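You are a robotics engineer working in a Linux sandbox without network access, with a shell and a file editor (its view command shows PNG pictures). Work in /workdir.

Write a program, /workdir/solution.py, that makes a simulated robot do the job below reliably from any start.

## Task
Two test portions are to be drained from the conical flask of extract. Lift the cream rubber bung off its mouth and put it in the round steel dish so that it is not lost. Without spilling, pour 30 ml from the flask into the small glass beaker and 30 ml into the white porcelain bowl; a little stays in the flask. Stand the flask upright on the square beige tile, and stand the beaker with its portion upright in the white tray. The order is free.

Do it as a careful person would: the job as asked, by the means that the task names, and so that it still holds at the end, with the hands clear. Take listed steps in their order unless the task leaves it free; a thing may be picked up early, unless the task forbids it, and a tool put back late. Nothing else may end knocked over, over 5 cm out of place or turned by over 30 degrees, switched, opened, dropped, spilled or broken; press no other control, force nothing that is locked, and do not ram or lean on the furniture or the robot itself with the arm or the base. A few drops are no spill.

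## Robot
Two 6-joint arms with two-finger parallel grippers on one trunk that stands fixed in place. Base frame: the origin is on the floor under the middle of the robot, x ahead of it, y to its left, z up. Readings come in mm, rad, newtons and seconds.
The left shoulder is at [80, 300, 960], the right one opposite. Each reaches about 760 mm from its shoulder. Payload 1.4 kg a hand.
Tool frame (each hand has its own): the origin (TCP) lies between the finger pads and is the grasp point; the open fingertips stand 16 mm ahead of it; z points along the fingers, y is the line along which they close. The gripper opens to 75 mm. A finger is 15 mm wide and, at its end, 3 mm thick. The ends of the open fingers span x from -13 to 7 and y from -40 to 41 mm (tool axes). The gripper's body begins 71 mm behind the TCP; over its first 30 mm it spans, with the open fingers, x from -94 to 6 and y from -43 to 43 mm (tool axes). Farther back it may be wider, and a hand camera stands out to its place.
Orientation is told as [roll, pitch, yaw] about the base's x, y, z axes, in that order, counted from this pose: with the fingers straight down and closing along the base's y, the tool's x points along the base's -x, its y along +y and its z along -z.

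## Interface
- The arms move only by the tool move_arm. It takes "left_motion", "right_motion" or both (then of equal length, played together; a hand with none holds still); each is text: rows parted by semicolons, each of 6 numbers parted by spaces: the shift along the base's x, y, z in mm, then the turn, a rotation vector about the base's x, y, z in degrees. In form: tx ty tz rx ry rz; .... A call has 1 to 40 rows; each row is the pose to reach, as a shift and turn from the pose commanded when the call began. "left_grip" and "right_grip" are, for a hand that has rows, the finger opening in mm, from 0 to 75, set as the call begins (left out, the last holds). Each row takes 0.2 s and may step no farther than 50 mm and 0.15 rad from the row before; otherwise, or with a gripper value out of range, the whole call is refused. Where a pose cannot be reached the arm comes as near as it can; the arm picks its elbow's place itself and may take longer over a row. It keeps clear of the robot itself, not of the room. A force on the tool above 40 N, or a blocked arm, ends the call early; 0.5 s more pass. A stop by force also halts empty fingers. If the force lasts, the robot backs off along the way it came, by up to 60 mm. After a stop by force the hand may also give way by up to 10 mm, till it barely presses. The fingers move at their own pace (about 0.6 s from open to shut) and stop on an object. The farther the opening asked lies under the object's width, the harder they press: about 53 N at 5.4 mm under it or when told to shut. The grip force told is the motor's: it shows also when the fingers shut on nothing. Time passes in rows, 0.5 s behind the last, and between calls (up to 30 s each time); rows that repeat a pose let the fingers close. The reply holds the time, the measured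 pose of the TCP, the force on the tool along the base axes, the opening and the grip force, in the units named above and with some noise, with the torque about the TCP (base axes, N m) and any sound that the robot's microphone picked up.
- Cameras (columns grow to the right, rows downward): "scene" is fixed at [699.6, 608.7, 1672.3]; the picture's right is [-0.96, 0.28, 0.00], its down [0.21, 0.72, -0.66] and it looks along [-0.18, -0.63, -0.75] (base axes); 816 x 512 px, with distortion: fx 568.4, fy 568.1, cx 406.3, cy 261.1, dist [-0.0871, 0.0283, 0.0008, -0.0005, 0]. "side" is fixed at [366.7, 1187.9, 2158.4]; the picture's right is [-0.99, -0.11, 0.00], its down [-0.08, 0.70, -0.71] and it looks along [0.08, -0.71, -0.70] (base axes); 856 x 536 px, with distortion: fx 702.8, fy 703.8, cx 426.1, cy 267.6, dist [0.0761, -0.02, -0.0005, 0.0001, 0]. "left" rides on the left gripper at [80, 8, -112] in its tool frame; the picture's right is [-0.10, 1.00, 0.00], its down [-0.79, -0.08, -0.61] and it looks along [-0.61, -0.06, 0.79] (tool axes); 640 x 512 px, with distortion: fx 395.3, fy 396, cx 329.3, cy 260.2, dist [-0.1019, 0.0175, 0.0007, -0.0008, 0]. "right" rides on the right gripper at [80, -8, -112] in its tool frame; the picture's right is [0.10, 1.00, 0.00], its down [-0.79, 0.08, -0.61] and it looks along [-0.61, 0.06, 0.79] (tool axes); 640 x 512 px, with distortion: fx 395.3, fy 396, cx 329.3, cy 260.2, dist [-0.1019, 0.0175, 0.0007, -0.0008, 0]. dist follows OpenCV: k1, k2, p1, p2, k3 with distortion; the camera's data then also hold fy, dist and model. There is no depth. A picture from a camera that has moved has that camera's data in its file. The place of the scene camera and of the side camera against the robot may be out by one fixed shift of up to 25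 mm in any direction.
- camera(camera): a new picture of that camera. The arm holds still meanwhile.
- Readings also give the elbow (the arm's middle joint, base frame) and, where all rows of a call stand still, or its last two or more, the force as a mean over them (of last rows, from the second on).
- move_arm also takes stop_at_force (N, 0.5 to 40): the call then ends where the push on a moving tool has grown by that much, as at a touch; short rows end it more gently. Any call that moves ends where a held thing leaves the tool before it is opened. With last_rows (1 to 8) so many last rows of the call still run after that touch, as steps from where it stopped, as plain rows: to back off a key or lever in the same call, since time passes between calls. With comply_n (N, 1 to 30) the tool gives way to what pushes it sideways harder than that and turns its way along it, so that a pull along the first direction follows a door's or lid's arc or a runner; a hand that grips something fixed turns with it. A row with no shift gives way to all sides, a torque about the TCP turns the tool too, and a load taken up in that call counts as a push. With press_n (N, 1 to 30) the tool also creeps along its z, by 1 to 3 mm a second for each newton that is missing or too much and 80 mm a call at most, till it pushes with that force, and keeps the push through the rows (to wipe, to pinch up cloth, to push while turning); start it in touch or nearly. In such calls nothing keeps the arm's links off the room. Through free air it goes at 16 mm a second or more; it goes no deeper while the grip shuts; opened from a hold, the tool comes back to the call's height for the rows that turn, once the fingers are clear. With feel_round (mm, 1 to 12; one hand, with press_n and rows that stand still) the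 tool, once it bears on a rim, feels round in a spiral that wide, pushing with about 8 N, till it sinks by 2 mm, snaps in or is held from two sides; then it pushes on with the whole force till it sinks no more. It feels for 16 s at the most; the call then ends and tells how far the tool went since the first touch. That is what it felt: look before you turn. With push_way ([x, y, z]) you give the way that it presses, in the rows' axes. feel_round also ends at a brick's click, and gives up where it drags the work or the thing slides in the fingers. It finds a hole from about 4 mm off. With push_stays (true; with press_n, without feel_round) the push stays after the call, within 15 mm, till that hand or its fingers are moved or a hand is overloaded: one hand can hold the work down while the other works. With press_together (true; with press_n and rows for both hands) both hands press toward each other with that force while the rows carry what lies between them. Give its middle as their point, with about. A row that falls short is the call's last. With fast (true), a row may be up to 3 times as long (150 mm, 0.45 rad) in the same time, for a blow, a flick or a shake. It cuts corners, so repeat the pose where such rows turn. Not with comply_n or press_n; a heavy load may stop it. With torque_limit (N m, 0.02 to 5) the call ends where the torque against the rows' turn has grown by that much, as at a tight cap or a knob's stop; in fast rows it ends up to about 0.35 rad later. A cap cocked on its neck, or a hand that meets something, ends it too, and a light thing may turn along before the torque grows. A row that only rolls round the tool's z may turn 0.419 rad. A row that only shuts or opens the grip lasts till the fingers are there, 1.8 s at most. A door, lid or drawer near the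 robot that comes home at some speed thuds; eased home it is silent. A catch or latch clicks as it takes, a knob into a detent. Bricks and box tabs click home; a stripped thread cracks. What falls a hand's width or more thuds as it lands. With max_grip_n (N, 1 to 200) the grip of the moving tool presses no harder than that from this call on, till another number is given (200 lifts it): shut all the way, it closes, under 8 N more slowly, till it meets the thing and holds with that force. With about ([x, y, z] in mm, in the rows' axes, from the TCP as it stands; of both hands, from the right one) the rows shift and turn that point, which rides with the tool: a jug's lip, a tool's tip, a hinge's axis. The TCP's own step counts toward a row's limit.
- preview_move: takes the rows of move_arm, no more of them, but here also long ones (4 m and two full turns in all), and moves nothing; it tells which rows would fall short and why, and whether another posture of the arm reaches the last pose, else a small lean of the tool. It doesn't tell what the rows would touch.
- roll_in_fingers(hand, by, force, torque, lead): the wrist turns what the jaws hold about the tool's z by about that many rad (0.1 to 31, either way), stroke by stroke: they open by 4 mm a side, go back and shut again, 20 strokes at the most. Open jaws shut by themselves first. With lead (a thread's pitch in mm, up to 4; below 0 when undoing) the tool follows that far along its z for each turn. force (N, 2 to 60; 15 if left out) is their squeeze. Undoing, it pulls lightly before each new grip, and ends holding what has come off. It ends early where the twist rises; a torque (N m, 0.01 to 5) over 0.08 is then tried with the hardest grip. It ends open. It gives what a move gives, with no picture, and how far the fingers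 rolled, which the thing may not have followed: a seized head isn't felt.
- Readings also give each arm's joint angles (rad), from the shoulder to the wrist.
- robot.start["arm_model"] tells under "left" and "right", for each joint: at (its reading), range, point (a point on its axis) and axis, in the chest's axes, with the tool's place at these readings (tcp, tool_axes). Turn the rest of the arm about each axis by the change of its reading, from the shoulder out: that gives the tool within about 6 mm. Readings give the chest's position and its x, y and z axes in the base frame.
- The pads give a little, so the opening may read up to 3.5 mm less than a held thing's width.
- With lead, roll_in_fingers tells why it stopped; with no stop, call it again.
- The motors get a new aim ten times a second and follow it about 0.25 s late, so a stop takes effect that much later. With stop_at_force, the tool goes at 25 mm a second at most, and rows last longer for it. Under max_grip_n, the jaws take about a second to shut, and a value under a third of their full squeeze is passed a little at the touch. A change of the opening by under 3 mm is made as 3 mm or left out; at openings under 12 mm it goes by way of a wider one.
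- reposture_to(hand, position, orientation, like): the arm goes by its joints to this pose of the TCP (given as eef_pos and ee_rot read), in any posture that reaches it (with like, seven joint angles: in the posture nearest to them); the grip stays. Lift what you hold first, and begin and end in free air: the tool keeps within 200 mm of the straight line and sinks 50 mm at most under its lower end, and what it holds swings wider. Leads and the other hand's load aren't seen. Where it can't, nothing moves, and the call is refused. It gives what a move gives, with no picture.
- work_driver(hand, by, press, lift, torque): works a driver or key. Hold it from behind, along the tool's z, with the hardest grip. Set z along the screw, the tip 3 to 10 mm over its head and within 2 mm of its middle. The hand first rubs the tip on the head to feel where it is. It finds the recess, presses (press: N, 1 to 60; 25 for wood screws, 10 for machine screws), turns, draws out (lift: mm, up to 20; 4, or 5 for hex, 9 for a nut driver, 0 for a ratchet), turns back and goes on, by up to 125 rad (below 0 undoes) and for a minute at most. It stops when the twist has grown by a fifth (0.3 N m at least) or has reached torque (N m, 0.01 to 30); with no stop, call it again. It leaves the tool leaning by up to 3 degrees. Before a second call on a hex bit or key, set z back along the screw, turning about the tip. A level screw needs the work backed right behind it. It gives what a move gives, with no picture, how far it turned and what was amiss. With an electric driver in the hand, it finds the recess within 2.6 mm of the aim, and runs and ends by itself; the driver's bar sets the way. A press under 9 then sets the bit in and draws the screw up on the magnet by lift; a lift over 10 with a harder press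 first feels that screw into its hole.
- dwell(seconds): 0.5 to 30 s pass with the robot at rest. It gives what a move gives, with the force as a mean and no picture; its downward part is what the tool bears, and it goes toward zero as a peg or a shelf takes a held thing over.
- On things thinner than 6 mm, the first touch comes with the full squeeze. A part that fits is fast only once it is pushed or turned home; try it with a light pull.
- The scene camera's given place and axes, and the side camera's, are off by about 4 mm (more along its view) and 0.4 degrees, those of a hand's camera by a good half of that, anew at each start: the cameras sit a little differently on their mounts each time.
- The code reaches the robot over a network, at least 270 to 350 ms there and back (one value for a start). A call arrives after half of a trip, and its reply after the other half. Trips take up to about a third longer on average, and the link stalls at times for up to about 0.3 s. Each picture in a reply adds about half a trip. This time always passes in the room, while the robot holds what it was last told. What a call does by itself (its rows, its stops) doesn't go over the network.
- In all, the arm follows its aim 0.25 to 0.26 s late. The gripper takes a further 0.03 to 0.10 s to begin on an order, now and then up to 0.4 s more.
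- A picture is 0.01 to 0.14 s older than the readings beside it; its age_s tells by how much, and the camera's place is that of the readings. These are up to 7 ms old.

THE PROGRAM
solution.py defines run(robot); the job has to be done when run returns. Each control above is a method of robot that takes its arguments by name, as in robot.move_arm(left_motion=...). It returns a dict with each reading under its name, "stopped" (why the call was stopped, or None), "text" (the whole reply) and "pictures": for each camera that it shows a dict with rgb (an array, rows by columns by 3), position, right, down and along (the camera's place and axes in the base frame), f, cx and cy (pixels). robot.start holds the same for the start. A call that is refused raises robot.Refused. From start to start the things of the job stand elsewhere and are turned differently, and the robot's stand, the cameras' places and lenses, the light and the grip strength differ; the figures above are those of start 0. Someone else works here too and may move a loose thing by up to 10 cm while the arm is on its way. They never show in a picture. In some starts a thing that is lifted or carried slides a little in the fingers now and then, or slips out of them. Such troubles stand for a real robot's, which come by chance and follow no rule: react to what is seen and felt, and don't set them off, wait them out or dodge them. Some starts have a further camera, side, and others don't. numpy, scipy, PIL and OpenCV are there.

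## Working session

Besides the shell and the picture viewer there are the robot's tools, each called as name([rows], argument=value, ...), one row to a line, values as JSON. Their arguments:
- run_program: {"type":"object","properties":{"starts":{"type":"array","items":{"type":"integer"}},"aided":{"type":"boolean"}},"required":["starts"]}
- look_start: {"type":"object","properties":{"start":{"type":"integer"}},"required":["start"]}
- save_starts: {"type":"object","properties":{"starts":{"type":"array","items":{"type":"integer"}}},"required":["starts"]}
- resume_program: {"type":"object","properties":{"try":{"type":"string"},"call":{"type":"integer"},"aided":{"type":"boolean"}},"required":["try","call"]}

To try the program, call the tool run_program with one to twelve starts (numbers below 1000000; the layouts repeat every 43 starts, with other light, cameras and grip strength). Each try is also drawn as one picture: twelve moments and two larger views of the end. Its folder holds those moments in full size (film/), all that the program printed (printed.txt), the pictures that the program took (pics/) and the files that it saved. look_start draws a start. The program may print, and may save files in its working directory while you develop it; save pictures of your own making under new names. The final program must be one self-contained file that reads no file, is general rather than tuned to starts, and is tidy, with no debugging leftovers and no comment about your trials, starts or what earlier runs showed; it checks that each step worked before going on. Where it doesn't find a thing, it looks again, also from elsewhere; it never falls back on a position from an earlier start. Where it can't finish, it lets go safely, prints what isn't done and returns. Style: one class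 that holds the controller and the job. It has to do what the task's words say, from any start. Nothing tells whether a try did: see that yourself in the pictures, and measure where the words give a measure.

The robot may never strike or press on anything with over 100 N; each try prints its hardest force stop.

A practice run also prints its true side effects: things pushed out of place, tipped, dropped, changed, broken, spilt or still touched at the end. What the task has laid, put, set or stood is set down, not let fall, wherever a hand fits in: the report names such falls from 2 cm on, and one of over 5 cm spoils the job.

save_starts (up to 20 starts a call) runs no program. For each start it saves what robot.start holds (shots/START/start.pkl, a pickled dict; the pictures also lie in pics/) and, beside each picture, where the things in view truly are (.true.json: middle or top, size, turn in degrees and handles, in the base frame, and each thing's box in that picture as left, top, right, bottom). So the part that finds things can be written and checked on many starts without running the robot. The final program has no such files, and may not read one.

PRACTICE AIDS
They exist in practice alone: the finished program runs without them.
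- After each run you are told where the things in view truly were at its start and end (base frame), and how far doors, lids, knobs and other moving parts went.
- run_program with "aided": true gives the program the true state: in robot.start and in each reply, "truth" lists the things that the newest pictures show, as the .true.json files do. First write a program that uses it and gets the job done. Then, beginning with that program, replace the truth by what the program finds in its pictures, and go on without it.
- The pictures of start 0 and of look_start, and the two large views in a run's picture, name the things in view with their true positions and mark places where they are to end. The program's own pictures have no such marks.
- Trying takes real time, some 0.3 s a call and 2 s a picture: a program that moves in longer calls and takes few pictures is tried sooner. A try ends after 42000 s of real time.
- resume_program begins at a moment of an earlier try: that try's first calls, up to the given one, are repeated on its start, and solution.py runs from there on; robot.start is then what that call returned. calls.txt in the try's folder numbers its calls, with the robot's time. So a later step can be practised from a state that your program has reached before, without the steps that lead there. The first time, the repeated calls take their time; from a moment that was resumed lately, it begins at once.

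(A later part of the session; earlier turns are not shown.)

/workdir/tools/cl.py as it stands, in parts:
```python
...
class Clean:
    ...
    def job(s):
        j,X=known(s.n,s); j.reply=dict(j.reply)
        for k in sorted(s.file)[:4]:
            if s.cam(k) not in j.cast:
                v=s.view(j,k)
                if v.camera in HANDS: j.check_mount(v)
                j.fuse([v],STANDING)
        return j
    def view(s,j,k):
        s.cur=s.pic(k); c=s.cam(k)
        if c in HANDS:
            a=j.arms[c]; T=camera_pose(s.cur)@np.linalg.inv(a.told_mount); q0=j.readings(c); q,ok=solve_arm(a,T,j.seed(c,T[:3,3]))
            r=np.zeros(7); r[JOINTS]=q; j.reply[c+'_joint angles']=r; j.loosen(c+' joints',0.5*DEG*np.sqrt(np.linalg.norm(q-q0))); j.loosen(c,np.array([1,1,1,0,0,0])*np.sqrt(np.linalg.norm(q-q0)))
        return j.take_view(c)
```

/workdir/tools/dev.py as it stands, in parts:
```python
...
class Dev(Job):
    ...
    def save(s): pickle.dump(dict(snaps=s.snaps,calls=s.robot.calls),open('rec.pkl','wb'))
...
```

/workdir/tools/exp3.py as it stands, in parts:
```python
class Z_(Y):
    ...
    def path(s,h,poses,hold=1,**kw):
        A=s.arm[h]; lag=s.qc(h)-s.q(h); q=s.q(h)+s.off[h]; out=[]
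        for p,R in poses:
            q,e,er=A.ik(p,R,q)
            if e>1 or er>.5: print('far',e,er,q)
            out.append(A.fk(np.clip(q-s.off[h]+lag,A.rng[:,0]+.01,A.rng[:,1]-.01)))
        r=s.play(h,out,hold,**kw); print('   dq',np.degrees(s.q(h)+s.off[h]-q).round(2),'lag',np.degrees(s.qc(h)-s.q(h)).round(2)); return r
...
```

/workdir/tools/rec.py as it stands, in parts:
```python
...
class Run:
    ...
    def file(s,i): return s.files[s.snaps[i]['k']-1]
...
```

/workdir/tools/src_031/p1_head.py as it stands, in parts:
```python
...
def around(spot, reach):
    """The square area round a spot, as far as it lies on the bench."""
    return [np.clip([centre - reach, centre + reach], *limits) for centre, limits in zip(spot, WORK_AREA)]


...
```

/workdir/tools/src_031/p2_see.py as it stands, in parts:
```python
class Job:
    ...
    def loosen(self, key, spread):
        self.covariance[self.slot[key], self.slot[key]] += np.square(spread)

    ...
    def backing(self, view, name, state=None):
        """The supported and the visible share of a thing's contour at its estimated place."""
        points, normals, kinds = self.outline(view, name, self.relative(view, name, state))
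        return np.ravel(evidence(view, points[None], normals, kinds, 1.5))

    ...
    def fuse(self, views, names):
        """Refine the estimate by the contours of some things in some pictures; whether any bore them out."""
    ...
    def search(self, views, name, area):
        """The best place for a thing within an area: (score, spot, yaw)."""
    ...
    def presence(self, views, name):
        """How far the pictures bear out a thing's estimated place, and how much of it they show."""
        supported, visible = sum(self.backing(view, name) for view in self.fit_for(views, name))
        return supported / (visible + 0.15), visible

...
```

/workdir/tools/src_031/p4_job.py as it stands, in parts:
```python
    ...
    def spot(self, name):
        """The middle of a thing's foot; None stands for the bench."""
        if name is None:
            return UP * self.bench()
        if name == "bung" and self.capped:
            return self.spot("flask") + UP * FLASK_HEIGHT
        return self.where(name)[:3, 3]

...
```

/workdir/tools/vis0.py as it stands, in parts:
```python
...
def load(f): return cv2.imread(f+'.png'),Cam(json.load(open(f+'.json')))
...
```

View /workdir/view/a.png

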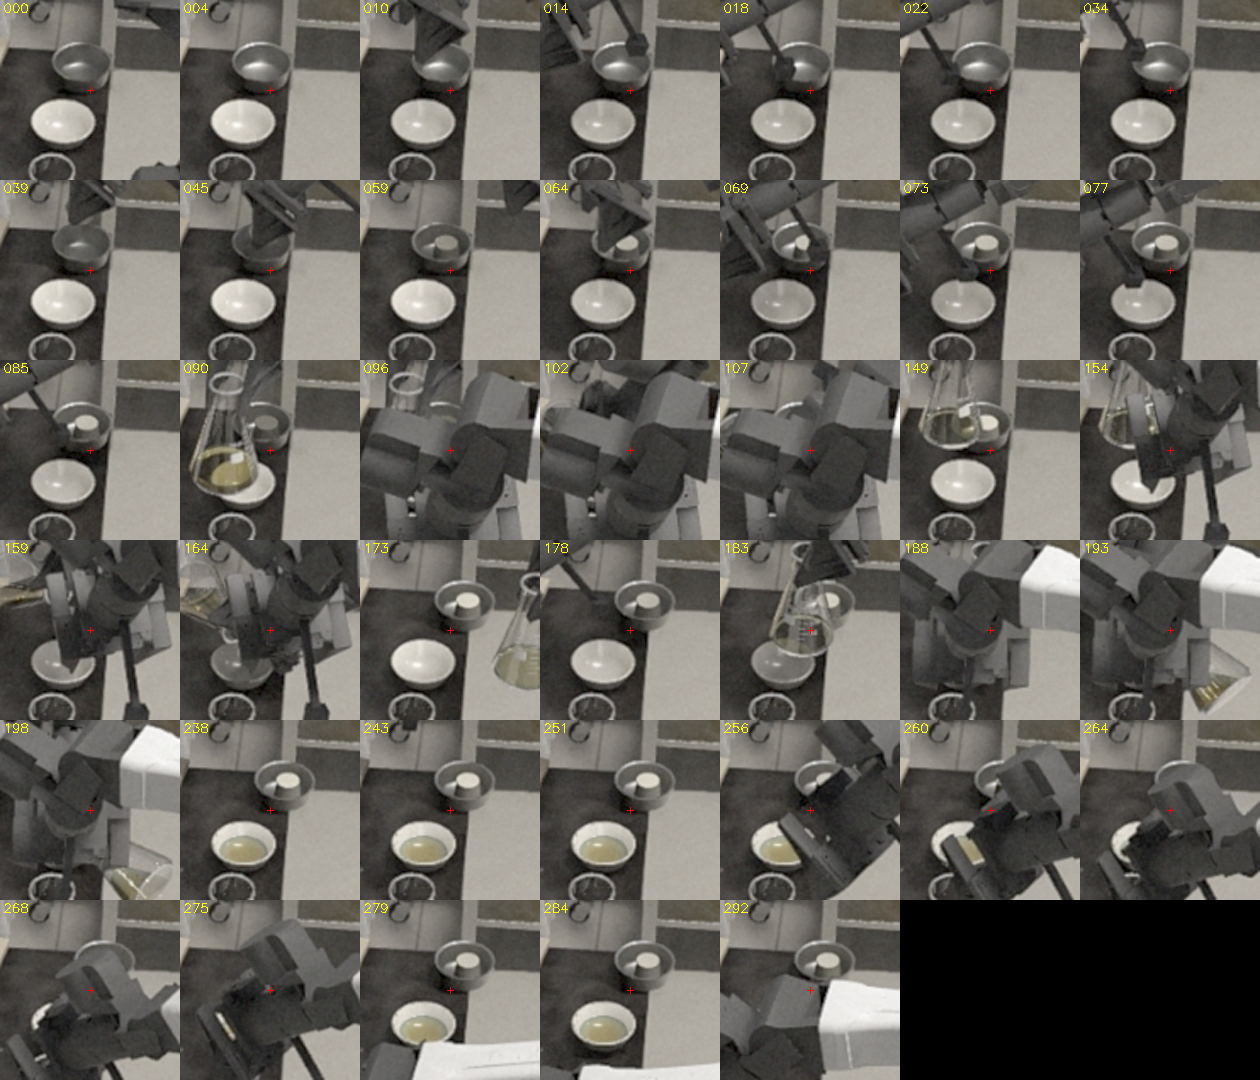

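View /workdir/view/b.png

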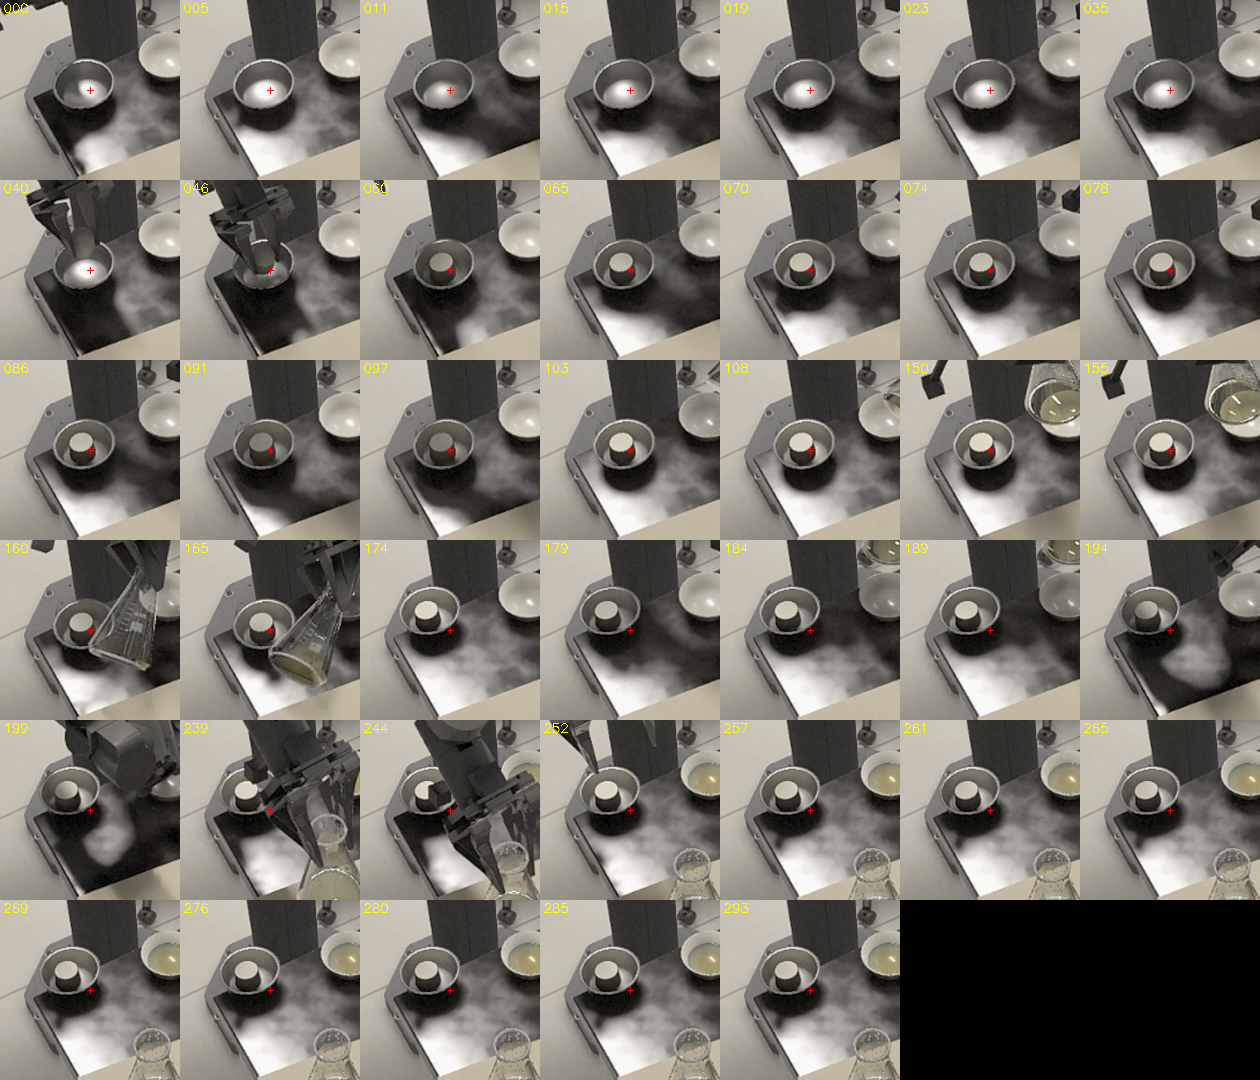

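```bash
cd /workdir; python - <<'E'
import glob,os,json
d='runs/031_start20661'
calls=[l.split() for l in open(d+'/calls.txt') if l.split() and l.split()[0].isdigit()]
F=sorted(glob.glob(d+'/pics/*.png'),key=lambda f:int(os.path.basename(f).split('_')[0])); F=[f for f in F if not os.path.basename(f).startswith('000_')]
C=[int(c[0]) for c in calls if c[3]=='camera']; file=dict(zip(C,F))
for c in calls:
    k=int(c[0])
    if 122<k<185:
        s=''
        if k in file:
            j=json.load(open(file[k][:-3]+'json')); s=os.path.basename(file[k])+(str(j['position'])+str(j['along']) if 'left' in file[k] or 'right' in file[k] else '')
        print(*c,s)
from PIL import Image
names=['159_scene','164_scene','160_side','165_side','166_left','167_right']
W,H=620,420
im=Image.new('RGB',(2*W,3*H))
for i,n in enumerate(names):
    im.paste(Image.open(d+'/pics/'+n+'.png').resize((W,H)),((i%2)*W,(i//2)*H))
im.point(lambda v:int(255*(v/255)**.7)).save('view/a.png')
E
```

```text
123 205.4 s camera 143_left.png[479.3, 318.9, 1054.4][0.1383, -0.9387, -0.3159]
124 206.0 s camera 144_left.png[479.3, 318.9, 1054.4][0.1383, -0.9387, -0.3159]
125 206.5 s camera 145_left.png[479.3, 318.9, 1054.4][0.1383, -0.9387, -0.3159]
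126 211.0 s move_arm 
127 217.2 s move_arm 
128 217.5 s camera 149_scene.png
129 218.1 s camera 150_side.png
130 218.7 s camera 151_left.png[210.1, 340.1, 1061.0][0.8764, -0.4086, -0.2548]
131 219.2 s camera 152_right.png[536.4, -309.0, 971.0][0.208, 0.9569, 0.2023]
132 224.6 s move_arm 
133 225.1 s camera 154_scene.png
134 225.6 s camera 155_side.png
135 226.2 s camera 156_left.png[461.8, 137.2, 1005.1][0.2206, -0.9276, -0.3014]
136 226.7 s camera 157_right.png[536.4, -309.0, 971.0][0.208, 0.9569, 0.2023]
137 233.4 s move_arm 
138 233.8 s camera 159_scene.png
139 234.4 s camera 160_side.png
140 235.0 s camera 161_left.png[461.8, 137.2, 1005.1][0.2206, -0.9276, -0.3014]
141 235.6 s camera 162_right.png[524.4, -288.1, 978.3][0.3353, 0.7781, -0.5311]
142 240.8 s move_arm 
143 241.1 s camera 164_scene.png
144 241.7 s camera 165_side.png
145 242.2 s camera 166_left.png[461.8, 137.1, 1005.1][0.2206, -0.9276, -0.3014]
146 242.8 s camera 167_right.png[507.5, -255.0, 944.2][0.4728, 0.5913, -0.6534]
147 248.2 s move_arm 
148 252.9 s move_arm 
149 257.6 s move_arm 
150 267.7 s move_arm 
151 268.0 s camera 173_scene.png
152 268.6 s camera 174_side.png
153 269.2 s camera 175_left.png[208.9, 341.0, 1062.3][0.8737, -0.4129, -0.2572]
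154 269.8 s camera 176_right.png[285.7, -113.9, 978.5][0.9213, 0.3625, 0.1407]
155 279.3 s move_arm 
156 279.7 s camera 178_scene.png
157 280.2 s camera 179_side.png
158 280.8 s camera 180_left.png[208.9, 341.0, 1062.3][0.8737, -0.4129, -0.2572]
159 281.4 s camera 181_right.png[569.7, -124.4, 932.0][0.8942, 0.4277, 0.1324]
160 289.3 s move_arm 
161 289.7 s camera 183_scene.png
162 290.4 s camera 184_side.png
163 291.0 s camera 185_left.png[208.9, 341.0, 1062.3][0.8737, -0.4129, -0.2573]
164 291.6 s camera 186_right.png[388.0, -141.5, 981.2][0.973, 0.1937, 0.1261]
165 297.2 s move_arm 
166 297.6 s camera 188_scene.png
167 298.2 s camera 189_side.png
168 298.8 s camera 190_left.png[531.6, 171.7, 977.8][-0.0123, -0.9834, -0.1813]
169 299.3 s camera 191_right.png[388.0, -141.5, 981.2][0.973, 0.1938, 0.1261]
170 306.1 s move_arm 
171 306.5 s camera 193_scene.png
172 307.1 s camera 194_side.png
173 307.7 s camera 195_left.png[531.6, 171.7, 977.8][-0.0123, -0.9834, -0.1813]
174 308.2 s camera 196_right.png[409.4, -160.6, 986.6][0.7564, 0.37, -0.5394]
175 312.7 s move_arm 
176 313.1 s camera 198_scene.png
177 313.6 s camera 199_side.png
178 314.2 s camera 200_left.png[531.6, 171.7, 977.8][-0.0124, -0.9834, -0.1813]
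179 314.8 s camera 201_right.png[426.6, -179.7, 947.6][0.6254, 0.4804, -0.6148]
180 318.8 s move_arm 
181 322.6 s dwell 
182 323.0 s camera 204_left.png[531.6, 171.7, 977.8][-0.0124, -0.9834, -0.1813]
183 323.6 s camera 205_left.png[531.6, 171.7, 977.8][-0.0124, -0.9834, -0.1813]
184 324.1 s camera 206_left.png[531.6, 171.7, 977.8][-0.0124, -0.9834, -0.1813]
```

View /workdir/view/a.png

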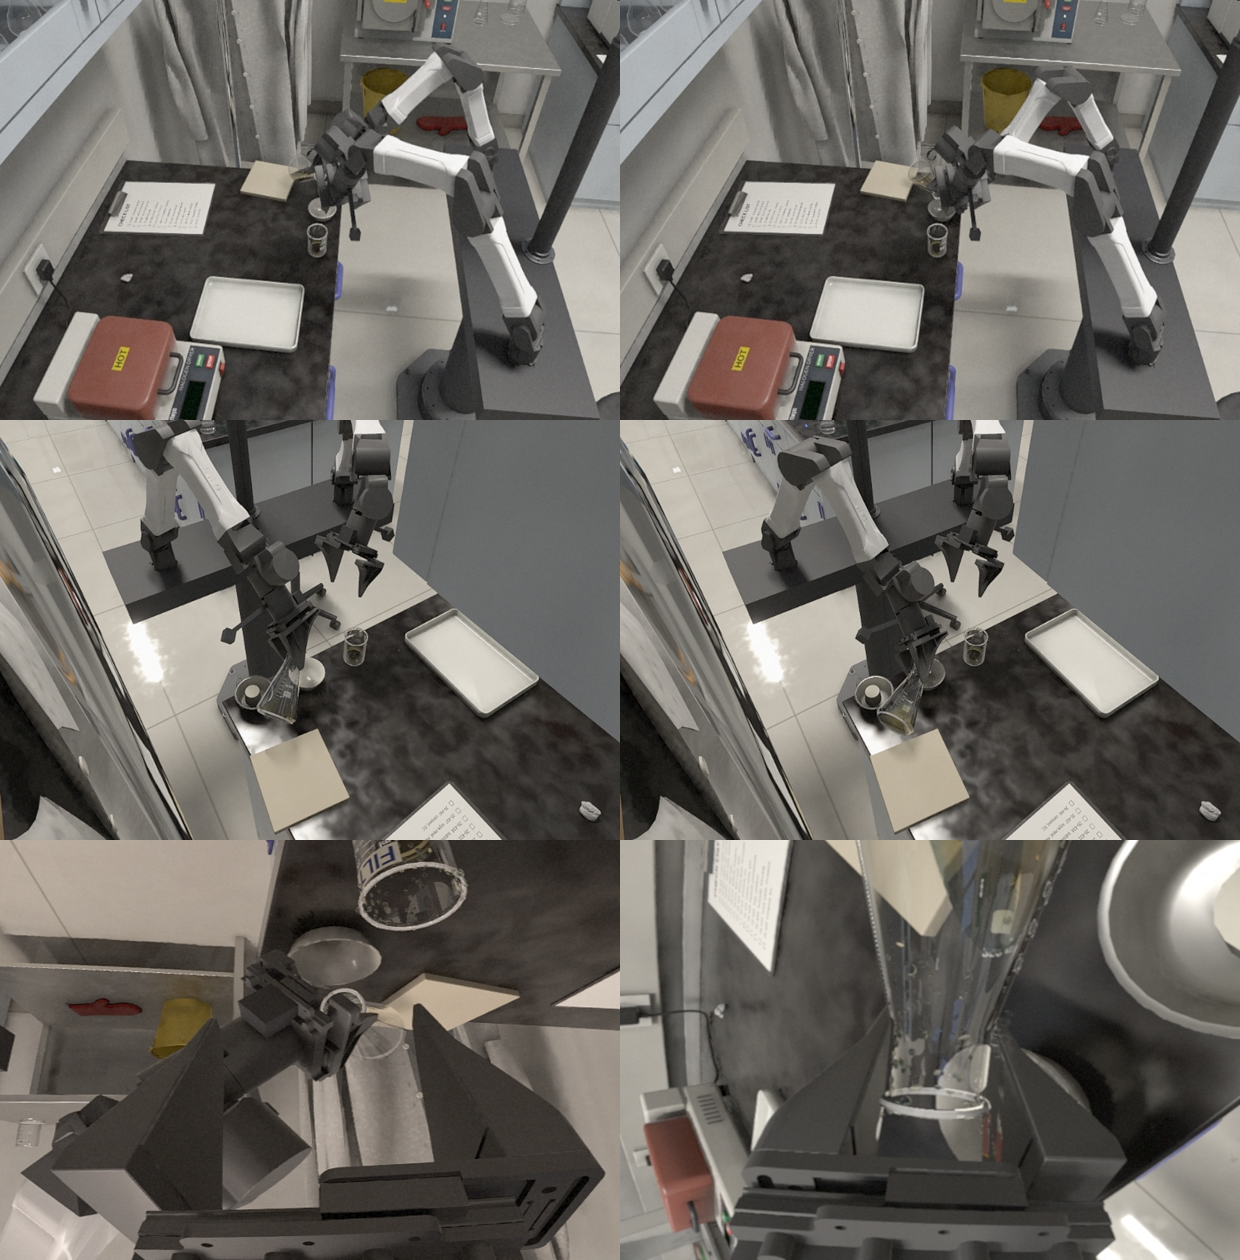

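```bash
cd /workdir; cat src/p2_see.py; cat tools/lab.py
```

```text
class Job:
    """The controller and the job."""

    def __init__(self, robot):
        self.robot = robot
        self.reply = robot.start
        self.arms = {hand: make_arm(robot.start, hand) for hand in HANDS}
        self.fixed = [camera for camera in robot.start["pictures"] if camera not in HANDS]
        self.random = np.random.default_rng(0)
        self.capped = True
        self.cast = {}
        self.anchor = {}
        self.support = dict.fromkeys(BULK)
        self.unsure = set(STANDING)
        self.portions = dict.fromkeys(("beaker", "bowl"), 0.0)
        self.due = list(self.portions)
        self.brink = FIRST_TILT

        spreads = {"bench": [3], "stand": [12] * 3}
        spreads.update({camera: [3, 3, 6] + [0.006] * 3 for camera in self.fixed})
        for hand in HANDS:
            spreads[hand + " joints"] = np.array([1.2, 2, 2, 2.5, 2.5, 3]) * DEG
            spreads[hand] = [3] * 3 + [0.004] * 3
        spreads.update({name: [1] * 6 for name in BULK})
        ends = np.cumsum([len(spread) for spread in spreads.values()])
        self.slot = {key: np.arange(end - len(spreads[key]), end) for key, end in zip(spreads, ends)}
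        self.state = np.zeros(ends[-1])
        self.covariance = np.diag(np.concatenate(list(spreads.values())) ** 2.0)
        for hand in HANDS:
            tool, points, axes = chain(self.arms[hand], self.readings(hand))
            slope = np.zeros((3, len(self.state)))
            slope[:, self.slot[hand + " joints"]] = np.cross(axes, tool[:3, 3] - points).T
            self.pin(slope, 3.5)

    # ------------------------------------------------------------ the estimate

    def readings(self, hand):
        return np.array(self.reply[hand + "_joint angles"], float)[JOINTS]

    def opening(self, hand):
        return self.reply[hand + "_grip_width"]

    def angles(self, hand, state=None):
        """The arm's joint angles, corrected for the errors of their readings."""
        return self.readings(hand) + (self.state if state is None else state)[self.slot[hand + " joints"]]

    def offset(self, key, state=None):
        """The estimated error of a camera, a hand or a thing, as a small pose."""
        error = (self.state if state is None else state)[self.slot[key]]
        return pose(error[:3], error[3:])

    def tool(self, hand, state=None):
        """The pose that the tool truly has."""
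        return chain(self.arms[hand], self.angles(hand, state))[0] @ self.offset(hand, state)

    def holder(self, name):
        return next((hand for hand in HANDS if self.arms[hand].held == name), None)

    def in_hand(self, name, state=None):
        """The pose of a held thing in the tool's frame."""
        return self.offset(name, state) @ self.anchor[name]

    def bench(self, state=None):
        return BENCH + (self.state if state is None else state)[self.slot["bench"][0]]

    def where(self, name, state=None):
        """The pose of a thing, whose origin is the middle of its foot."""
        state = self.state if state is None else state
        if self.holder(name):
            return self.tool(self.holder(name), state) @ self.in_hand(name, state)
        height = self.bench(state) + FLOORS[self.support[name]]
        return pose(UP * height) @ self.anchor[name] @ self.offset(name, state)

    def eye(self, view, state=None):
        state = self.state if state is None else state
        if view.camera in HANDS:
            return self.tool(view.camera, state) @ view.nudge @ self.arms[view.camera].mount
        return shifted(view.frame, state[self.slot["stand"]]) @ self.offset(view.camera, state)

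    def relative(self, view, name, state=None):
        """The pose of a thing in a camera's frame."""
        return np.linalg.inv(self.eye(view, state)) @ self.where(name, state)

    def sensitivity(self, view, name):
        """How a thing's pose in a camera's frame moves with the state (a 6 x n matrix)."""
        holder = self.holder(name)
        keys = {name, view.camera, view.camera + " joints" if view.camera in HANDS else "stand"}
        keys |= {holder, holder + " joints"} if holder else {"bench"}
        undo = np.linalg.inv(self.relative(view, name))
        slope = np.zeros((6, len(self.state)))
        for index in np.concatenate([self.slot[key] for key in keys]):
            state = self.state.copy()
            state[index] += 1e-3
            slope[:, index] = gap(self.relative(view, name, state) @ undo, np.eye(4)) / 1e-3
        return slope

    def loosen(self, key, spread):
        self.covariance[self.slot[key], self.slot[key]] += np.square(spread)

    def pin(self, slope, spread):
        """Take in that some combinations of the state are right to within spread."""
        shared = slope @ self.covariance
        self.covariance -= shared.T @ np.linalg.solve(shared @ slope.T + spread ** 2 * np.eye(len(slope)), shared)

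    def restart(self, name, anchor, spread):
        """Begin a thing's estimate anew."""
        slot = self.slot[name]
        self.anchor[name] = anchor
        self.state[slot] = self.covariance[slot] = self.covariance[:, slot] = 0
        self.loosen(name, spread)

    def put(self, name, spot, yaw, spread):
        """Begin the estimate of a thing that stands upright at spot."""
        turn = 0.05 if name in HALF_SIDES else 1e-3
        self.restart(name, pose([*spot[:2], 0], UP * yaw), [spread, spread, 0.3, 1e-3, 1e-3, turn])

    # ------------------------------------------------------------ seeing

    def arm_balls(self, hand, angles=None):
        tool, points, _ = chain(self.arms[hand], self.angles(hand) if angles is None else angles)
        return np.vstack([moved_balls(tool @ self.offset(hand), hand_balls(self.opening(hand))), link_balls(points)])

    def take_view(self, camera):
        """A new picture, with a mask of what the robot does not hide."""
        picture = self.robot.camera(camera=camera)["pictures"][camera]
        rgb = np.ascontiguousarray(picture["rgb"][..., :3])
        grey = cv2.cvtColor(rgb, cv2.COLOR_RGB2GRAY).astype(np.float32)
        view = SimpleNamespace(
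            camera=camera, rgb=rgb, grey=cv2.GaussianBlur(grey, (0, 0), 0.7), shade=np.log(grey + 15),
            frame=camera_pose(picture), focal=(picture["f"], picture.get("fy", picture["f"])),
            centre=(picture["cx"], picture["cy"]), distortion=picture.get("dist", [0] * 4))
        if camera in HANDS:
            arm = self.arms[camera]
            tool = chain(arm, self.readings(camera))[0]
            view.nudge = np.linalg.inv(tool) @ view.frame @ np.linalg.inv(arm.told_mount)

        view.colours = np.log(cv2.GaussianBlur(rgb.astype(np.float32), (0, 0), 1) + 15)
        red, green, blue = cv2.split(view.colours)
        yellowness = (red + green) / 2 - blue
        lit = (grey >= np.percentile(grey, 70)) & (rgb.max(2) < 250)
        self.cast.setdefault(camera, np.median(yellowness[lit]) if lit.any() else 0.0)
        view.yellowness = yellowness - self.cast[camera]
        view.brightness = green - np.percentile(green, 97)
        view.tints = tints(view.brightness, view.yellowness)

        hidden = np.zeros(grey.shape, np.uint8)
        undo = np.linalg.inv(self.eye(view))
        for hand in HANDS:
            if hand == camera:
                to_camera = np.linalg.inv(self.arms[hand].mount)
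                shapes = [finger_points(self.opening(hand), side) for side in (1, -1)]
                shapes.append(np.array([[x, y, z] for x, z in ((4, -61), (0, -100)) for y in (-55, 55)]))
                for shape in shapes:
                    hull = cv2.convexHull(project(view, apply(to_camera, shape)).astype(np.int32))
                    cv2.fillConvexPoly(hidden, hull, 1)
                    cv2.polylines(hidden, [hull], True, 1, 16)
                continue
            for *centre, radius in moved_balls(undo, self.arm_balls(hand)):
                if centre[2] > 60:
                    pixel = project(view, np.array(centre))
                    size = (radius + 15) * view.focal[0] / centre[2]
                    cv2.circle(hidden, (int(pixel[0]), int(pixel[1])), int(size), 1, -1)
        view.clear = np.pad(1 - hidden[4:-4, 4:-4], 4).astype(np.float32)
        return view

    def bench_only(self, view):
        """A view in which the opaque things count as hidden, so that only what lies between them shows."""
        clear = view.clear.copy()
        for name in ("tray", "tile", "bowl", "dish"):
            (radius, height), boxy = BULK[name][0], name in HALF_SIDES
            rim = (rectangle(HALF_SIDES[name], height, 0, 0, 2) if boxy else ring(radius, height, 0))[:, :3]
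            foot = rim * [1, 1, 0] * (1 if boxy else 0.7)
            points = apply(self.relative(view, name), np.vstack([rim, foot]))
            if points[:, 2].min() > 40:
                hull = cv2.convexHull(project(view, points).astype(np.int32))
                cv2.fillConvexPoly(clear, hull, 0)
                cv2.polylines(clear, [hull], True, 0, 4)
        return SimpleNamespace(**{**vars(view), "clear": clear})

    def fit_for(self, views, name):
        """The views as they serve to look for a thing; a bung on the bench may have rolled against others."""
        astray = name == "bung" and not self.support[name] and not self.holder(name)
        return [self.bench_only(view) for view in views] if astray else views

    def looks(self, name, frame):
        """The contour that a thing now has, for a pose in a camera's frame."""
        if name == "flask":
            filled = not (self.holder(name) or self.support[name] or any(self.portions.values()))
        else:
            filled = self.portions.get(name, 0) > 8
        return contour(name, np.linalg.inv(frame)[:3, 3], self.capped, filled, self.holder(name) or self.support[name])

    def outline(self, view, name, frame):
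        return trace(view, self.looks(name, frame), frame)

    def check_mount(self, view):
        """Correct a hand camera's place on its tool by the fingers that it sees."""
        arm, rows = self.arms[view.camera], finger_contour(self.opening(view.camera))
        whole = SimpleNamespace(**{**vars(view), "clear": np.ones_like(view.clear)})
        prior = np.diag(np.array([1.3, 1.3, 2.7, 0.003, 0.003, 0.003]) ** -2.0)
        error = np.zeros(6)
        for reach in (16, 12, 9, 7, 5, 4, 3, 3):
            frame = pose(error[:3], error[3:]) @ np.linalg.inv(arm.mount)
            weight, pull = contour_pull(whole, *trace(view, rows, frame), reach, 0)
            error += np.linalg.solve(weight + prior, pull - prior @ error)
        if error @ prior @ error < 30:
            arm.mount = arm.mount @ np.linalg.inv(pose(error[:3], error[3:]))

    def backing(self, view, name, state=None):
        """The supported and the visible share of a thing's contour at its estimated place."""
        points, normals, kinds = self.outline(view, name, self.relative(view, name, state))
        return np.ravel(evidence(view, points[None], normals, kinds, 1.5))

    def align(self, sights):
        """The likely change of state that lays contours best over their pictures, by random search."""
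        values, vectors = np.linalg.eigh(self.covariance)
        root = vectors * np.sqrt(np.maximum(values, 0))
        best, width = np.zeros(len(self.state)), 1.0
        for _ in range(6):
            draws = self.random.normal(size=(700, len(best))) * np.linspace(0, 1.4, 700)[:, None] ** 0.3
            changes = width * draws @ root.T
            score, blur = 0, 0
            for view, name, slope in sights:
                points, normals, kinds = self.outline(view, name, self.relative(view, name, self.state + best))
                placings = drift(points, changes @ slope.T)
                scatter = np.linalg.norm(placings[:, 0, :2].std(0))
                score = score + evidence(view, placings, normals, kinds, max(1.5, 0.35 * scatter))[0]
                blur = max(blur, scatter)
            best = best + changes[np.argmax(score)]
            if blur < 2.5:
                break
            width *= 0.45
        return best

    def fuse(self, views, names):
        """Refine the estimate by the contours of some things in some pictures; whether any bore them out."""
        sights = [(view, name, self.sensitivity(view, name)) for view in views for name in sorted(names)
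                  if self.backing(view, name)[1] > 0.1]
        if not sights:
            return False
        change = self.align(sights)
        shares = [self.backing(view, name, self.state + change) for view, name, _ in sights]
        sights = [sight for sight, (supported, visible) in zip(sights, shares)
                  if visible >= 0.2 and supported >= 0.3 * visible]
        if not sights:
            return False
        prior = np.linalg.inv(self.covariance)
        fault = np.diag([0.4 ** 2] * 3 + [0.003 ** 2] * 3)
        for reach in (5, 4, 3, 2.5, 2.5):
            weight, pull = prior.copy(), np.zeros(len(change))
            for view, name, slope in sights:
                frame = self.relative(view, name, self.state + change)
                local, tug = contour_pull(view, *self.outline(view, name, frame), reach, frame[:3, 3])
                temper = np.linalg.inv(np.eye(6) + local @ fault)
                centred = np.vstack([slope[:3] + np.cross(slope[3:].T, frame[:3, 3]).T, slope[3:]])
                weight += centred.T @ temper @ local @ centred
                pull += centred.T @ temper @ (tug + local @ centred @ change)
            change = np.linalg.solve(weight, pull)
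        covariance = np.linalg.inv(weight)
        self.state, self.covariance = self.state + change, (covariance + covariance.T) / 2
        return True

    def scan(self, views, name, spots, yaw, slack):
        """Score each of many spots as the place of a standing thing, over several pictures."""
        height = self.bench() + FLOORS[self.support[name]]
        middle = spots.mean(0)
        supported, visible = np.zeros((2, len(spots)))
        for view in views:
            undo = np.linalg.inv(self.eye(view))
            points, normals, kinds = self.outline(view, name, undo @ pose([*middle, height], UP * yaw))
            for first in range(0, len(spots), 8000):
                part = slice(first, first + 8000)
                placings = (points + ((spots[part] - middle) @ undo[:3, :2].T)[:, None]).astype(np.float32)
                shares = evidence(view, placings, normals, kinds, slack)
                supported[part] += shares[0]
                visible[part] += shares[1]
        return supported / (visible + 0.15)

    def search(self, views, name, area):
        """The best place for a thing within an area: (score, spot, yaw)."""
        views, boxy = self.fit_for(views, name), name in HALF_SIDES
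        step = 8.0 if boxy else 3.0
        yaws = np.arange(0, 180 if name == "tray" else 90, 6) * DEG if boxy else [0.0]
        spots = np.stack(np.meshgrid(*(np.arange(*span, step) for span in area)), -1).reshape(-1, 2)
        for other in set(self.anchor) - self.unsure - {name}:
            distances = footprint_distance(other, self.where(other), spots)
            if other == self.support[name]:
                spots = spots[distances < -12]
            elif not self.holder(other) and self.support[other] != name and not self.support[name]:
                spots = spots[distances > BULK[name][0][0] - 12]
        if not len(spots):
            return 0.0, None, None
        scores = np.array([self.scan(views, name, spots, yaw, step * 0.8) for yaw in yaws])
        nearby = np.stack(np.meshgrid(*[np.linspace(-step, step, 9)] * 2), -1).reshape(-1, 2)
        found = []
        for _ in range(4):
            turn, index = np.unravel_index(scores.argmax(), scores.shape)
            for yaw in yaws[turn] + np.arange(-4.5, 5, 1.5) * DEG if boxy else yaws:
                fine = self.scan(views, name, spots[index] + nearby, yaw, 2.0 if boxy else 1.5)
                found.append((fine.max(), spots[index] + nearby[fine.argmax()], yaw))
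            scores[:, np.linalg.norm(spots - spots[index], axis=1) < 25] = -1
        return max(found, key=lambda entry: entry[0])

    def find(self, views, name, area, least):
        """Take the best place in an area for a thing, if its score is above least."""
        score, spot, yaw = self.search(views, name, area)
        if score > least:
            self.put(name, spot, yaw, 50)
            self.unsure.discard(name)
            for view in sorted(views, key=lambda view: -self.backing(view, name)[0])[:1]:
                middle, slope = self.relative(view, name)[:3, 3], self.sensitivity(view, name)
                ray = middle / np.linalg.norm(middle)
                self.pin(np.cross(ray, slope[:3].T + np.cross(slope[3:].T, middle)).T, 2.5)
        return score > least

    def discover(self, views):
        """Find the things that are still missing, laying each picture on those that are known."""
        aligned = []
        for view in views:
            if self.fuse([view], set(STANDING) - self.unsure) or view.camera in self.fixed:
                aligned.append(view)
            least = 0.68 if len(aligned) < 2 else 0.45 if view is views[-1] else 0.62
            found = [name for name in STANDING
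                     if name in self.unsure and aligned and self.find(aligned, name, WORK_AREA, least)]
            for earlier in aligned:
                self.fuse([earlier], found)

    def presence(self, views, name):
        """How far the pictures bear out a thing's estimated place, and how much of it they show."""
        supported, visible = sum(self.backing(view, name) for view in self.fit_for(views, name))
        return supported / (visible + 0.15), visible

    def slides(self, view, name):
        """Poses that a held thing may have slid or turned to in the fingers, by its hand's picture."""
        to_camera = np.linalg.inv(view.nudge @ self.arms[view.camera].mount)
        moves = np.array([[ahead, 0, -down] for ahead in np.arange(-10, 11, 2.5) for down in np.arange(-6, 38, 1.5)])
        least, found = max(self.presence([view], name)[0] + 0.1, 0.3), []
        for turns in np.split(np.arange(-45, 46, 3), [5, 12, 19, 26]):
            options = []
            for turn in turns * DEG:
                grip = pose(turn=[0, turn, 0]) @ self.in_hand(name)
                frame = to_camera @ grip
                points, normals, kinds = self.outline(view, name, frame)
                supported, visible = evidence(view, points + (moves @ frame[:3, :3].T)[:, None], normals, kinds, 1.5)
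                scores = supported / (visible + 0.15) - 0.2 * abs(turn) - 0.005 * np.abs(moves[:, 0])
                options.append((scores.max(), grip @ pose(moves[scores.argmax()])))
            score, grip = max(options, key=lambda option: option[0])
            if score > least:
                found.append(grip)
        return found

    def follow_held(self, views, name):
        """Fit a held thing to the pictures, where it was or where it may have slid to, whichever they bear out best."""
        self.loosen(name, [0.8, 0.1, 0.4, 0, 0.015, 0.004])
        own = [view for view in views if view.camera == self.holder(name)]
        grips = [grip for view in own for grip in self.slides(view, name)]
        before, start, outcomes = self.in_hand(name), (self.state, self.covariance, self.anchor[name]), []
        for grip in [None] + grips:
            self.state, self.covariance, self.anchor[name] = (part.copy() for part in start)
            if grip is not None:
                self.restart(name, grip, [3, 0.5, 2, 0.01, 0.05, 0.015])
            self.fuse(own, [name])
            self.fuse([view for view in views if view.camera != self.holder(name)], [name])
            present, slid = self.presence(views, name)[0], slippage(before, self.in_hand(name))
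            if grip is None or present > 0.42:
                outcomes.append((present - min(0.06 * slid, 0.1), self.state, self.covariance, self.anchor[name]))
        _, self.state, self.covariance, self.anchor[name] = max(outcomes, key=lambda outcome: outcome[0])

    def look(self, *hands):
        """Look with the fixed cameras and the given hands, and follow whatever has moved; gives the views."""
        views = [self.take_view(camera) for camera in self.fixed + list(hands)]
        known = [name for name in self.anchor if name not in self.unsure]
        standing = [name for name in known if not self.holder(name)]
        for name in standing:
            self.loosen(name, [0.5, 0.5, 0, 0, 0, 0.002 * (name in HALF_SIDES)])
        for camera in self.fixed:
            self.loosen(camera, [0.3] * 3 + [3e-4] * 3)
        for view in views:
            self.fuse([view], standing)
        for name in set(known) - set(standing) - {"bung"}:
            self.follow_held(views, name)
        for name in standing:
            present, visible = self.presence(views, name)
            if visible > 0.4 and present < 0.55:
                if self.find(views, name, around(self.spot(name), 125), max(present + 0.25, 0.45, SEEN.get(name, 0))):
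                    for view in views:
                        self.fuse([view], [name])
        return views
import sys,os,json,pickle,time,numpy as np,cv2,glob
sys.path.insert(0,'/workdir/tools')
src=''.join(open(f).read() for f in sorted(glob.glob('/workdir/src/p*.py'))); exec(compile(src,'sol','exec'))
NAMES={'dish':'steel weighing dish','flask':'conical flask','beaker':'small beaker','bowl':'evaporating dish','tile':'cooling tile','tray':'enamel tray'}
def truth(n):
    T={}
    for c in ('left','right','side','scene'):
        f=f'/workdir/shots/{n}/pics/000_{c}.true.json'
        if os.path.exists(f):
            for t in json.load(open(f))['things']: T[t['name']]=t
    return {k:np.array([*T[v]['centre'][:2],np.radians(T[v]['yaw'])]) for k,v in NAMES.items() if v in T}
class Rob:
    def __init__(s,n): s.start=pickle.load(open(f'/workdir/shots/{n}/start.pkl','rb'))
    def camera(s,camera): return dict(pictures={camera:s.start['pictures'][camera]})
def known(n,rob=None):
    j=Job(rob or Rob(n)); X=truth(n)
    for a in X: j.put(a,X[a],X[a][2],.5); j.unsure.discard(a)
    return j,X
```

save_starts(starts=[5523,27804,12928,68874,44852,43849,25292,43764,83218,20661,66135,1650])

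```text
shots/5523: start.pkl, pics/000_scene.true.json, pics/000_right.true.json, pics/000_left.true.json, pics/000_side.true.json
shots/27804: start.pkl, pics/000_scene.true.json, pics/000_right.true.json, pics/000_left.true.json, pics/000_side.true.json
shots/12928: start.pkl, pics/000_scene.true.json, pics/000_right.true.json, pics/000_left.true.json, pics/000_side.true.json
shots/68874: start.pkl, pics/000_scene.true.json, pics/000_right.true.json, pics/000_left.true.json, pics/000_side.true.json
shots/44852: start.pkl, pics/000_scene.true.json, pics/000_right.true.json, pics/000_left.true.json, pics/000_side.true.json
shots/43849: start.pkl, pics/000_scene.true.json, pics/000_right.true.json, pics/000_left.true.json, pics/000_side.true.json
shots/25292: start.pkl, pics/000_scene.true.json, pics/000_right.true.json, pics/000_left.true.json, pics/000_side.true.json
shots/43764: start.pkl, pics/000_scene.true.json, pics/000_right.true.json, pics/000_left.true.json, pics/000_side.true.json
shots/83218: start.pkl, pics/000_scene.true.json, pics/000_right.true.json, pics/000_left.true.json, pics/000_side.true.json
shots/20661: start.pkl, pics/000_scene.true.json, pics/000_right.true.json, pics/000_left.true.json, pics/000_side.true.json
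shots/66135: start.pkl, pics/000_scene.true.json, pics/000_right.true.json, pics/000_left.true.json, pics/000_side.true.json
shots/1650: start.pkl, pics/000_scene.true.json, pics/000_right.true.json, pics/000_left.true.json, pics/000_side.true.json
```

```bash
cd /workdir/tools; export OMP_NUM_THREADS=1 OPENBLAS_NUM_THREADS=1; sed -n 1,100p ../src/p1_head.py; cat > c9.py <<'E'
from cl import *
c=Clean('031',20661); j=c.job(); j.capped=False; del j.anchor['flask']; j.portions['beaker']=30
j.reply['right_grip_width']=35
ims=[]
for grp in ((128,129,130,131),(133,134,135,136),(138,139,140,141),(143,144,145,146)):
    views=[c.view(j,k) for k in grp]
    st=list(j.anchor)
    for n in st: j.loosen(n,[.5,.5,0,0,0,0])
    for v in views: j.fuse([v],st)
    for n in ('bowl','dish','beaker'):
        print(grp[0],n,j.spot(n).round(),np.round(j.presence(views,n),2),[j.backing(v,n).round(2) for v in views],j.search(views,n,around(j.spot(n),125))[:2])
E
python c9.py
```

```text
"""Drain two 30 ml portions from a conical flask with a two-armed robot.

Lengths are in mm and poses are 4 x 4 matrices in the base frame. One Kalman filter holds the
places of the things together with the errors of the cameras and of the arms' joint readings;
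every picture refines it by fitting the things' contours.
"""
from itertools import islice
from types import SimpleNamespace

import cv2
import numpy as np
from scipy.spatial.distance import cdist

UP = np.array([0.0, 0.0, 1.0])
HANDS = ("left", "right")
JOINTS = [0, 1, 3, 4, 5, 6]
DEG = np.pi / 180

# The bench: height of its top, and the part of it where the job's things are looked for.
BENCH = 788.0
WORK_AREA = ((430, 880), (-440, 480))

# Each thing as a stack of (half width, height), the widest first; all but two are round.
BULK = {
    "tray": [(90, 22)],
    "tile": [(75, 12)],
    "bowl": [(43, 33)],
    "dish": [(43, 34)],
    "flask": [(41, 45), (33, 75), (26, 105), (20, 138)],
    "beaker": [(28, 72)],
    "bung": [(20, 26)],
}
STANDING = ("tray", "tile", "bowl", "dish", "flask", "beaker")
HALF_SIDES = {"tray": (129.8, 89.8), "tile": (74.8, 74.8)}
FLASK_HEIGHT, BUNG_HEIGHT, LIP_RADIUS = 138.0, 26.0, 16.5
# How high over the bench a thing stands on each support.
FLOORS = {None: 0.0, "tile": 12.0, "tray": 3.0, "dish": 2.0, "flask": FLASK_HEIGHT}
GOALS = {"bung": "dish", "flask": "tile", "beaker": "tray"}
# The share of its contour that must show for a thing to count as seen; much looks a little like a bung.
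SEEN = {"bung": 0.66, "flask": 0.38, "beaker": 0.38}
# With less than this share showing, a thing is no longer where it was.
GONE = 0.15

# How a thing is taken: the squeeze (N), its weight (N), and the holds, the best
# first: height of the tool's point, how far that stops short of the axis, dip of the fingers.
GRASPS = {
    "bung": SimpleNamespace(force=20, weight=0.3,
                            holds=((18, 2, 24), (18, 2, 34), (18, 3, 14), (25, 0, 72), (25, 0, 55))),
    "flask": SimpleNamespace(force=200, weight=2.05,
                             holds=((108, 5, 18), (108, 5, 26), (108, 5, 34), (109, 6, 10), (116, 8, 3),
                                    (114, 11.5, 5))),
    "beaker": SimpleNamespace(force=25, weight=0.5,
                              holds=((46, 0, 42), (46, 0, 52), (54, 0, 35), (46, 0, 62), (58, 3, 28))),
}

# The portion (ml), and the inside of the two vessels as (height, radius).
PORTION = 30.0
INSIDES = {
    "beaker": [(2.3, 24.5), (32, 24.5)],
    "bowl": [(4.2, 22.7), (5, 24.1), (9, 27.6), (13, 30.2), (18, 33), (25, 36.3), (32, 39.3)],
}
# The heights at which a level is looked for.
LEVELS = np.arange(2, 31, 0.25)
# How steeply a camera looks down on a vessel to read its level, and how far the flask is tipped
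# to the side of the fingers, the best first (degrees).
WATCH_ANGLES = {"beaker": (38, 34, 43, 30), "bowl": (48, 54, 42, 36, 30)}
POUR_SIDES = (40, 50, 60, 70, -45, -57, -68)
# How far before a vessel's middle the flask's lip is held, as the stream leaves it in an arc, and how
# far flask and hand keep off the rim.
SETBACK = {"beaker": 12.0, "bowl": 19.0}
RIM_GAP = 4.0
# Tilts that the flask passes on its way to a pour.
WAY_TILTS = np.array([0, 15, 27, 42, 60, 78, 89]) * DEG
# The tilt at which the flask begins to run, and the ml that each further radian frees; for each
# pour, the tilt that it is planned up to and the greatest that it may take.
FIRST_TILT, YIELD = 90 * DEG, 6.0 / DEG
LAST_TILT = {"beaker": 98.5 * DEG, "bowl": 104 * DEG}
MOST_TILT = {"beaker": 103 * DEG, "bowl": 108 * DEG}
# What is still to drip, or is hidden by ripples, while a vessel is read under the tipped flask (ml).
UNSEEN = {"beaker": 0.0, "bowl": 2.3}

# Kinds of contour: bright inside and dark outside, a thin bright line, an edge of either sense;
# then the tints that the inside and the surroundings of a thing may have.
STEP, LINE, EDGE, WHITE, BEIGE, AMBER, YELLOW, STEEL, DARK, PALE = range(10)

# The arm: stiffness (N mm / rad) and friction (as an angle of lag) of its joints.
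STIFFNESS = np.array([80e3, 80e3, 80e3, 10e3, 10e3, 10e3])
FRICTION = np.array([0.18, 0.65, 0.5, 0.4, 0.32, 0.3]) * DEG
# The elbow stays bent by this much (rad), lest it snap through.
LEAST_BEND = 0.38
# What a plan leaves to spare of each joint's range, more so for a pour, and the gap that the arms keep between them.
SLACK = np.array([0.02, 0.02, 0.12, 0.02, 0.02, 0.02])
POUR_SLACK = np.array([0.02, 0.02, 0.19, 0.02, 0.02, 0.02])
ARM_GAP = 35.0
# With less than this opening, the fingers hold nothing.
SHUT = 15.0
# Corners of a finger (tool x, distance from its pad, tool z).
FINGER = np.array([[4, 0, 17], [-7, 0, 16], [-7, 3, 16], [3, 8, -7], [-22, 0, 0], [-22, 6, 0],
                   [-36, 0, -19], [-36, 12, -19], [4, 16, -30], [-52, 0, -43], [-52, 20, -43],
                   [5, 25, -52], [4, 25, -65], [4, 0, -62], [-30, 25, -62], [-65, 25, -62],
128 bowl [ 547. -138.  788.] [0.82 3.  ] [array([1., 1.]), array([0.57, 1.  ]), array([1., 1.]), array([0., 0.])] (np.float64(0.8123927213707749), array([ 547.        , -135.50090977]))
128 dish [ 531. -265.  788.] [0.4 3. ] [array([0.4, 1. ]), array([0.53, 1.  ]), array([0.33, 1.  ]), array([0., 0.])] (np.float64(0.4023045170704417), array([ 530.5       , -263.64081416]))
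128 beaker [550.  -5. 788.] [0.59 3.52] [array([0.67, 1.  ]), array([0.38, 1.  ]), array([0.92, 1.  ]), array([0.2 , 0.52])] (np.float64(0.5936204076798066), array([550.        ,  -4.99336381]))
133 bowl [ 547. -138.  788.] [0.71 3.  ] [array([0.68, 1.  ]), array([0.57, 1.  ]), array([1., 1.]), array([0., 0.])] (np.float64(0.711626068985291), array([ 547.      , -135.402541]))
133 dish [ 531. -265.  788.] [0.37 3.  ] [array([0.26, 1.  ]), array([0.53, 1.  ]), array([0.39, 1.  ]), array([0., 0.])] (np.float64(0.367577949738102), array([ 529.75      , -263.61227725]))
133 beaker [550.  -5. 789.] [0.57 3.12] [array([0.68, 1.  ]), array([0.37, 1.  ]), array([0.61, 0.61]), array([0.21, 0.52])] (np.float64(0.5571698293313314), array([550.        ,  -5.06697809]))
138 bowl [ 547. -138.  787.] [0.79 3.09] [array([0.39, 0.5 ]), array([0.61, 1.  ]), array([0.99, 1.  ]), array([0.56, 0.59])] (np.float64(0.7996768842154252), array([ 548.5       , -137.72647928]))
138 dish [ 531. -264.  787.] [0.49 2.31] [array([0., 0.]), array([0.59, 1.  ]), array([0.38, 1.  ]), array([0.24, 0.31])] (np.float64(0.492754567511796), array([ 529.        , -264.15038359]))
138 beaker [550.  -5. 787.] [0.62 2.76] [array([0.71, 1.  ]), array([0.39, 1.  ]), array([0.6 , 0.61]), array([0.09, 0.15])] (np.float64(0.604255822332386), array([550.        ,  -5.83863575]))
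143 bowl [ 547. -138.  787.] [0.12 2.45] [array([0.04, 0.5 ]), array([-0.03,  0.61]), array([0.13, 1.  ]), array([0.19, 0.34])] (np.float64(0.33116896429234244), array([447.25      , -86.52163843]))
143 dish [ 532. -265.  787.] [0.38 2.32] [array([0., 0.]), array([0.63, 1.  ]), array([0.07, 0.99]), array([0.26, 0.33])] (np.float64(0.4261363294790039), array([ 533.5       , -263.08059566]))
143 beaker [550.  -5. 788.] [0.6  2.61] [array([0.66, 1.  ]), array([0.39, 1.  ]), array([0.6 , 0.61]), array([0., 0.])] (np.float64(0.5838126160232033), array([550.        ,  -5.06840768]))
```

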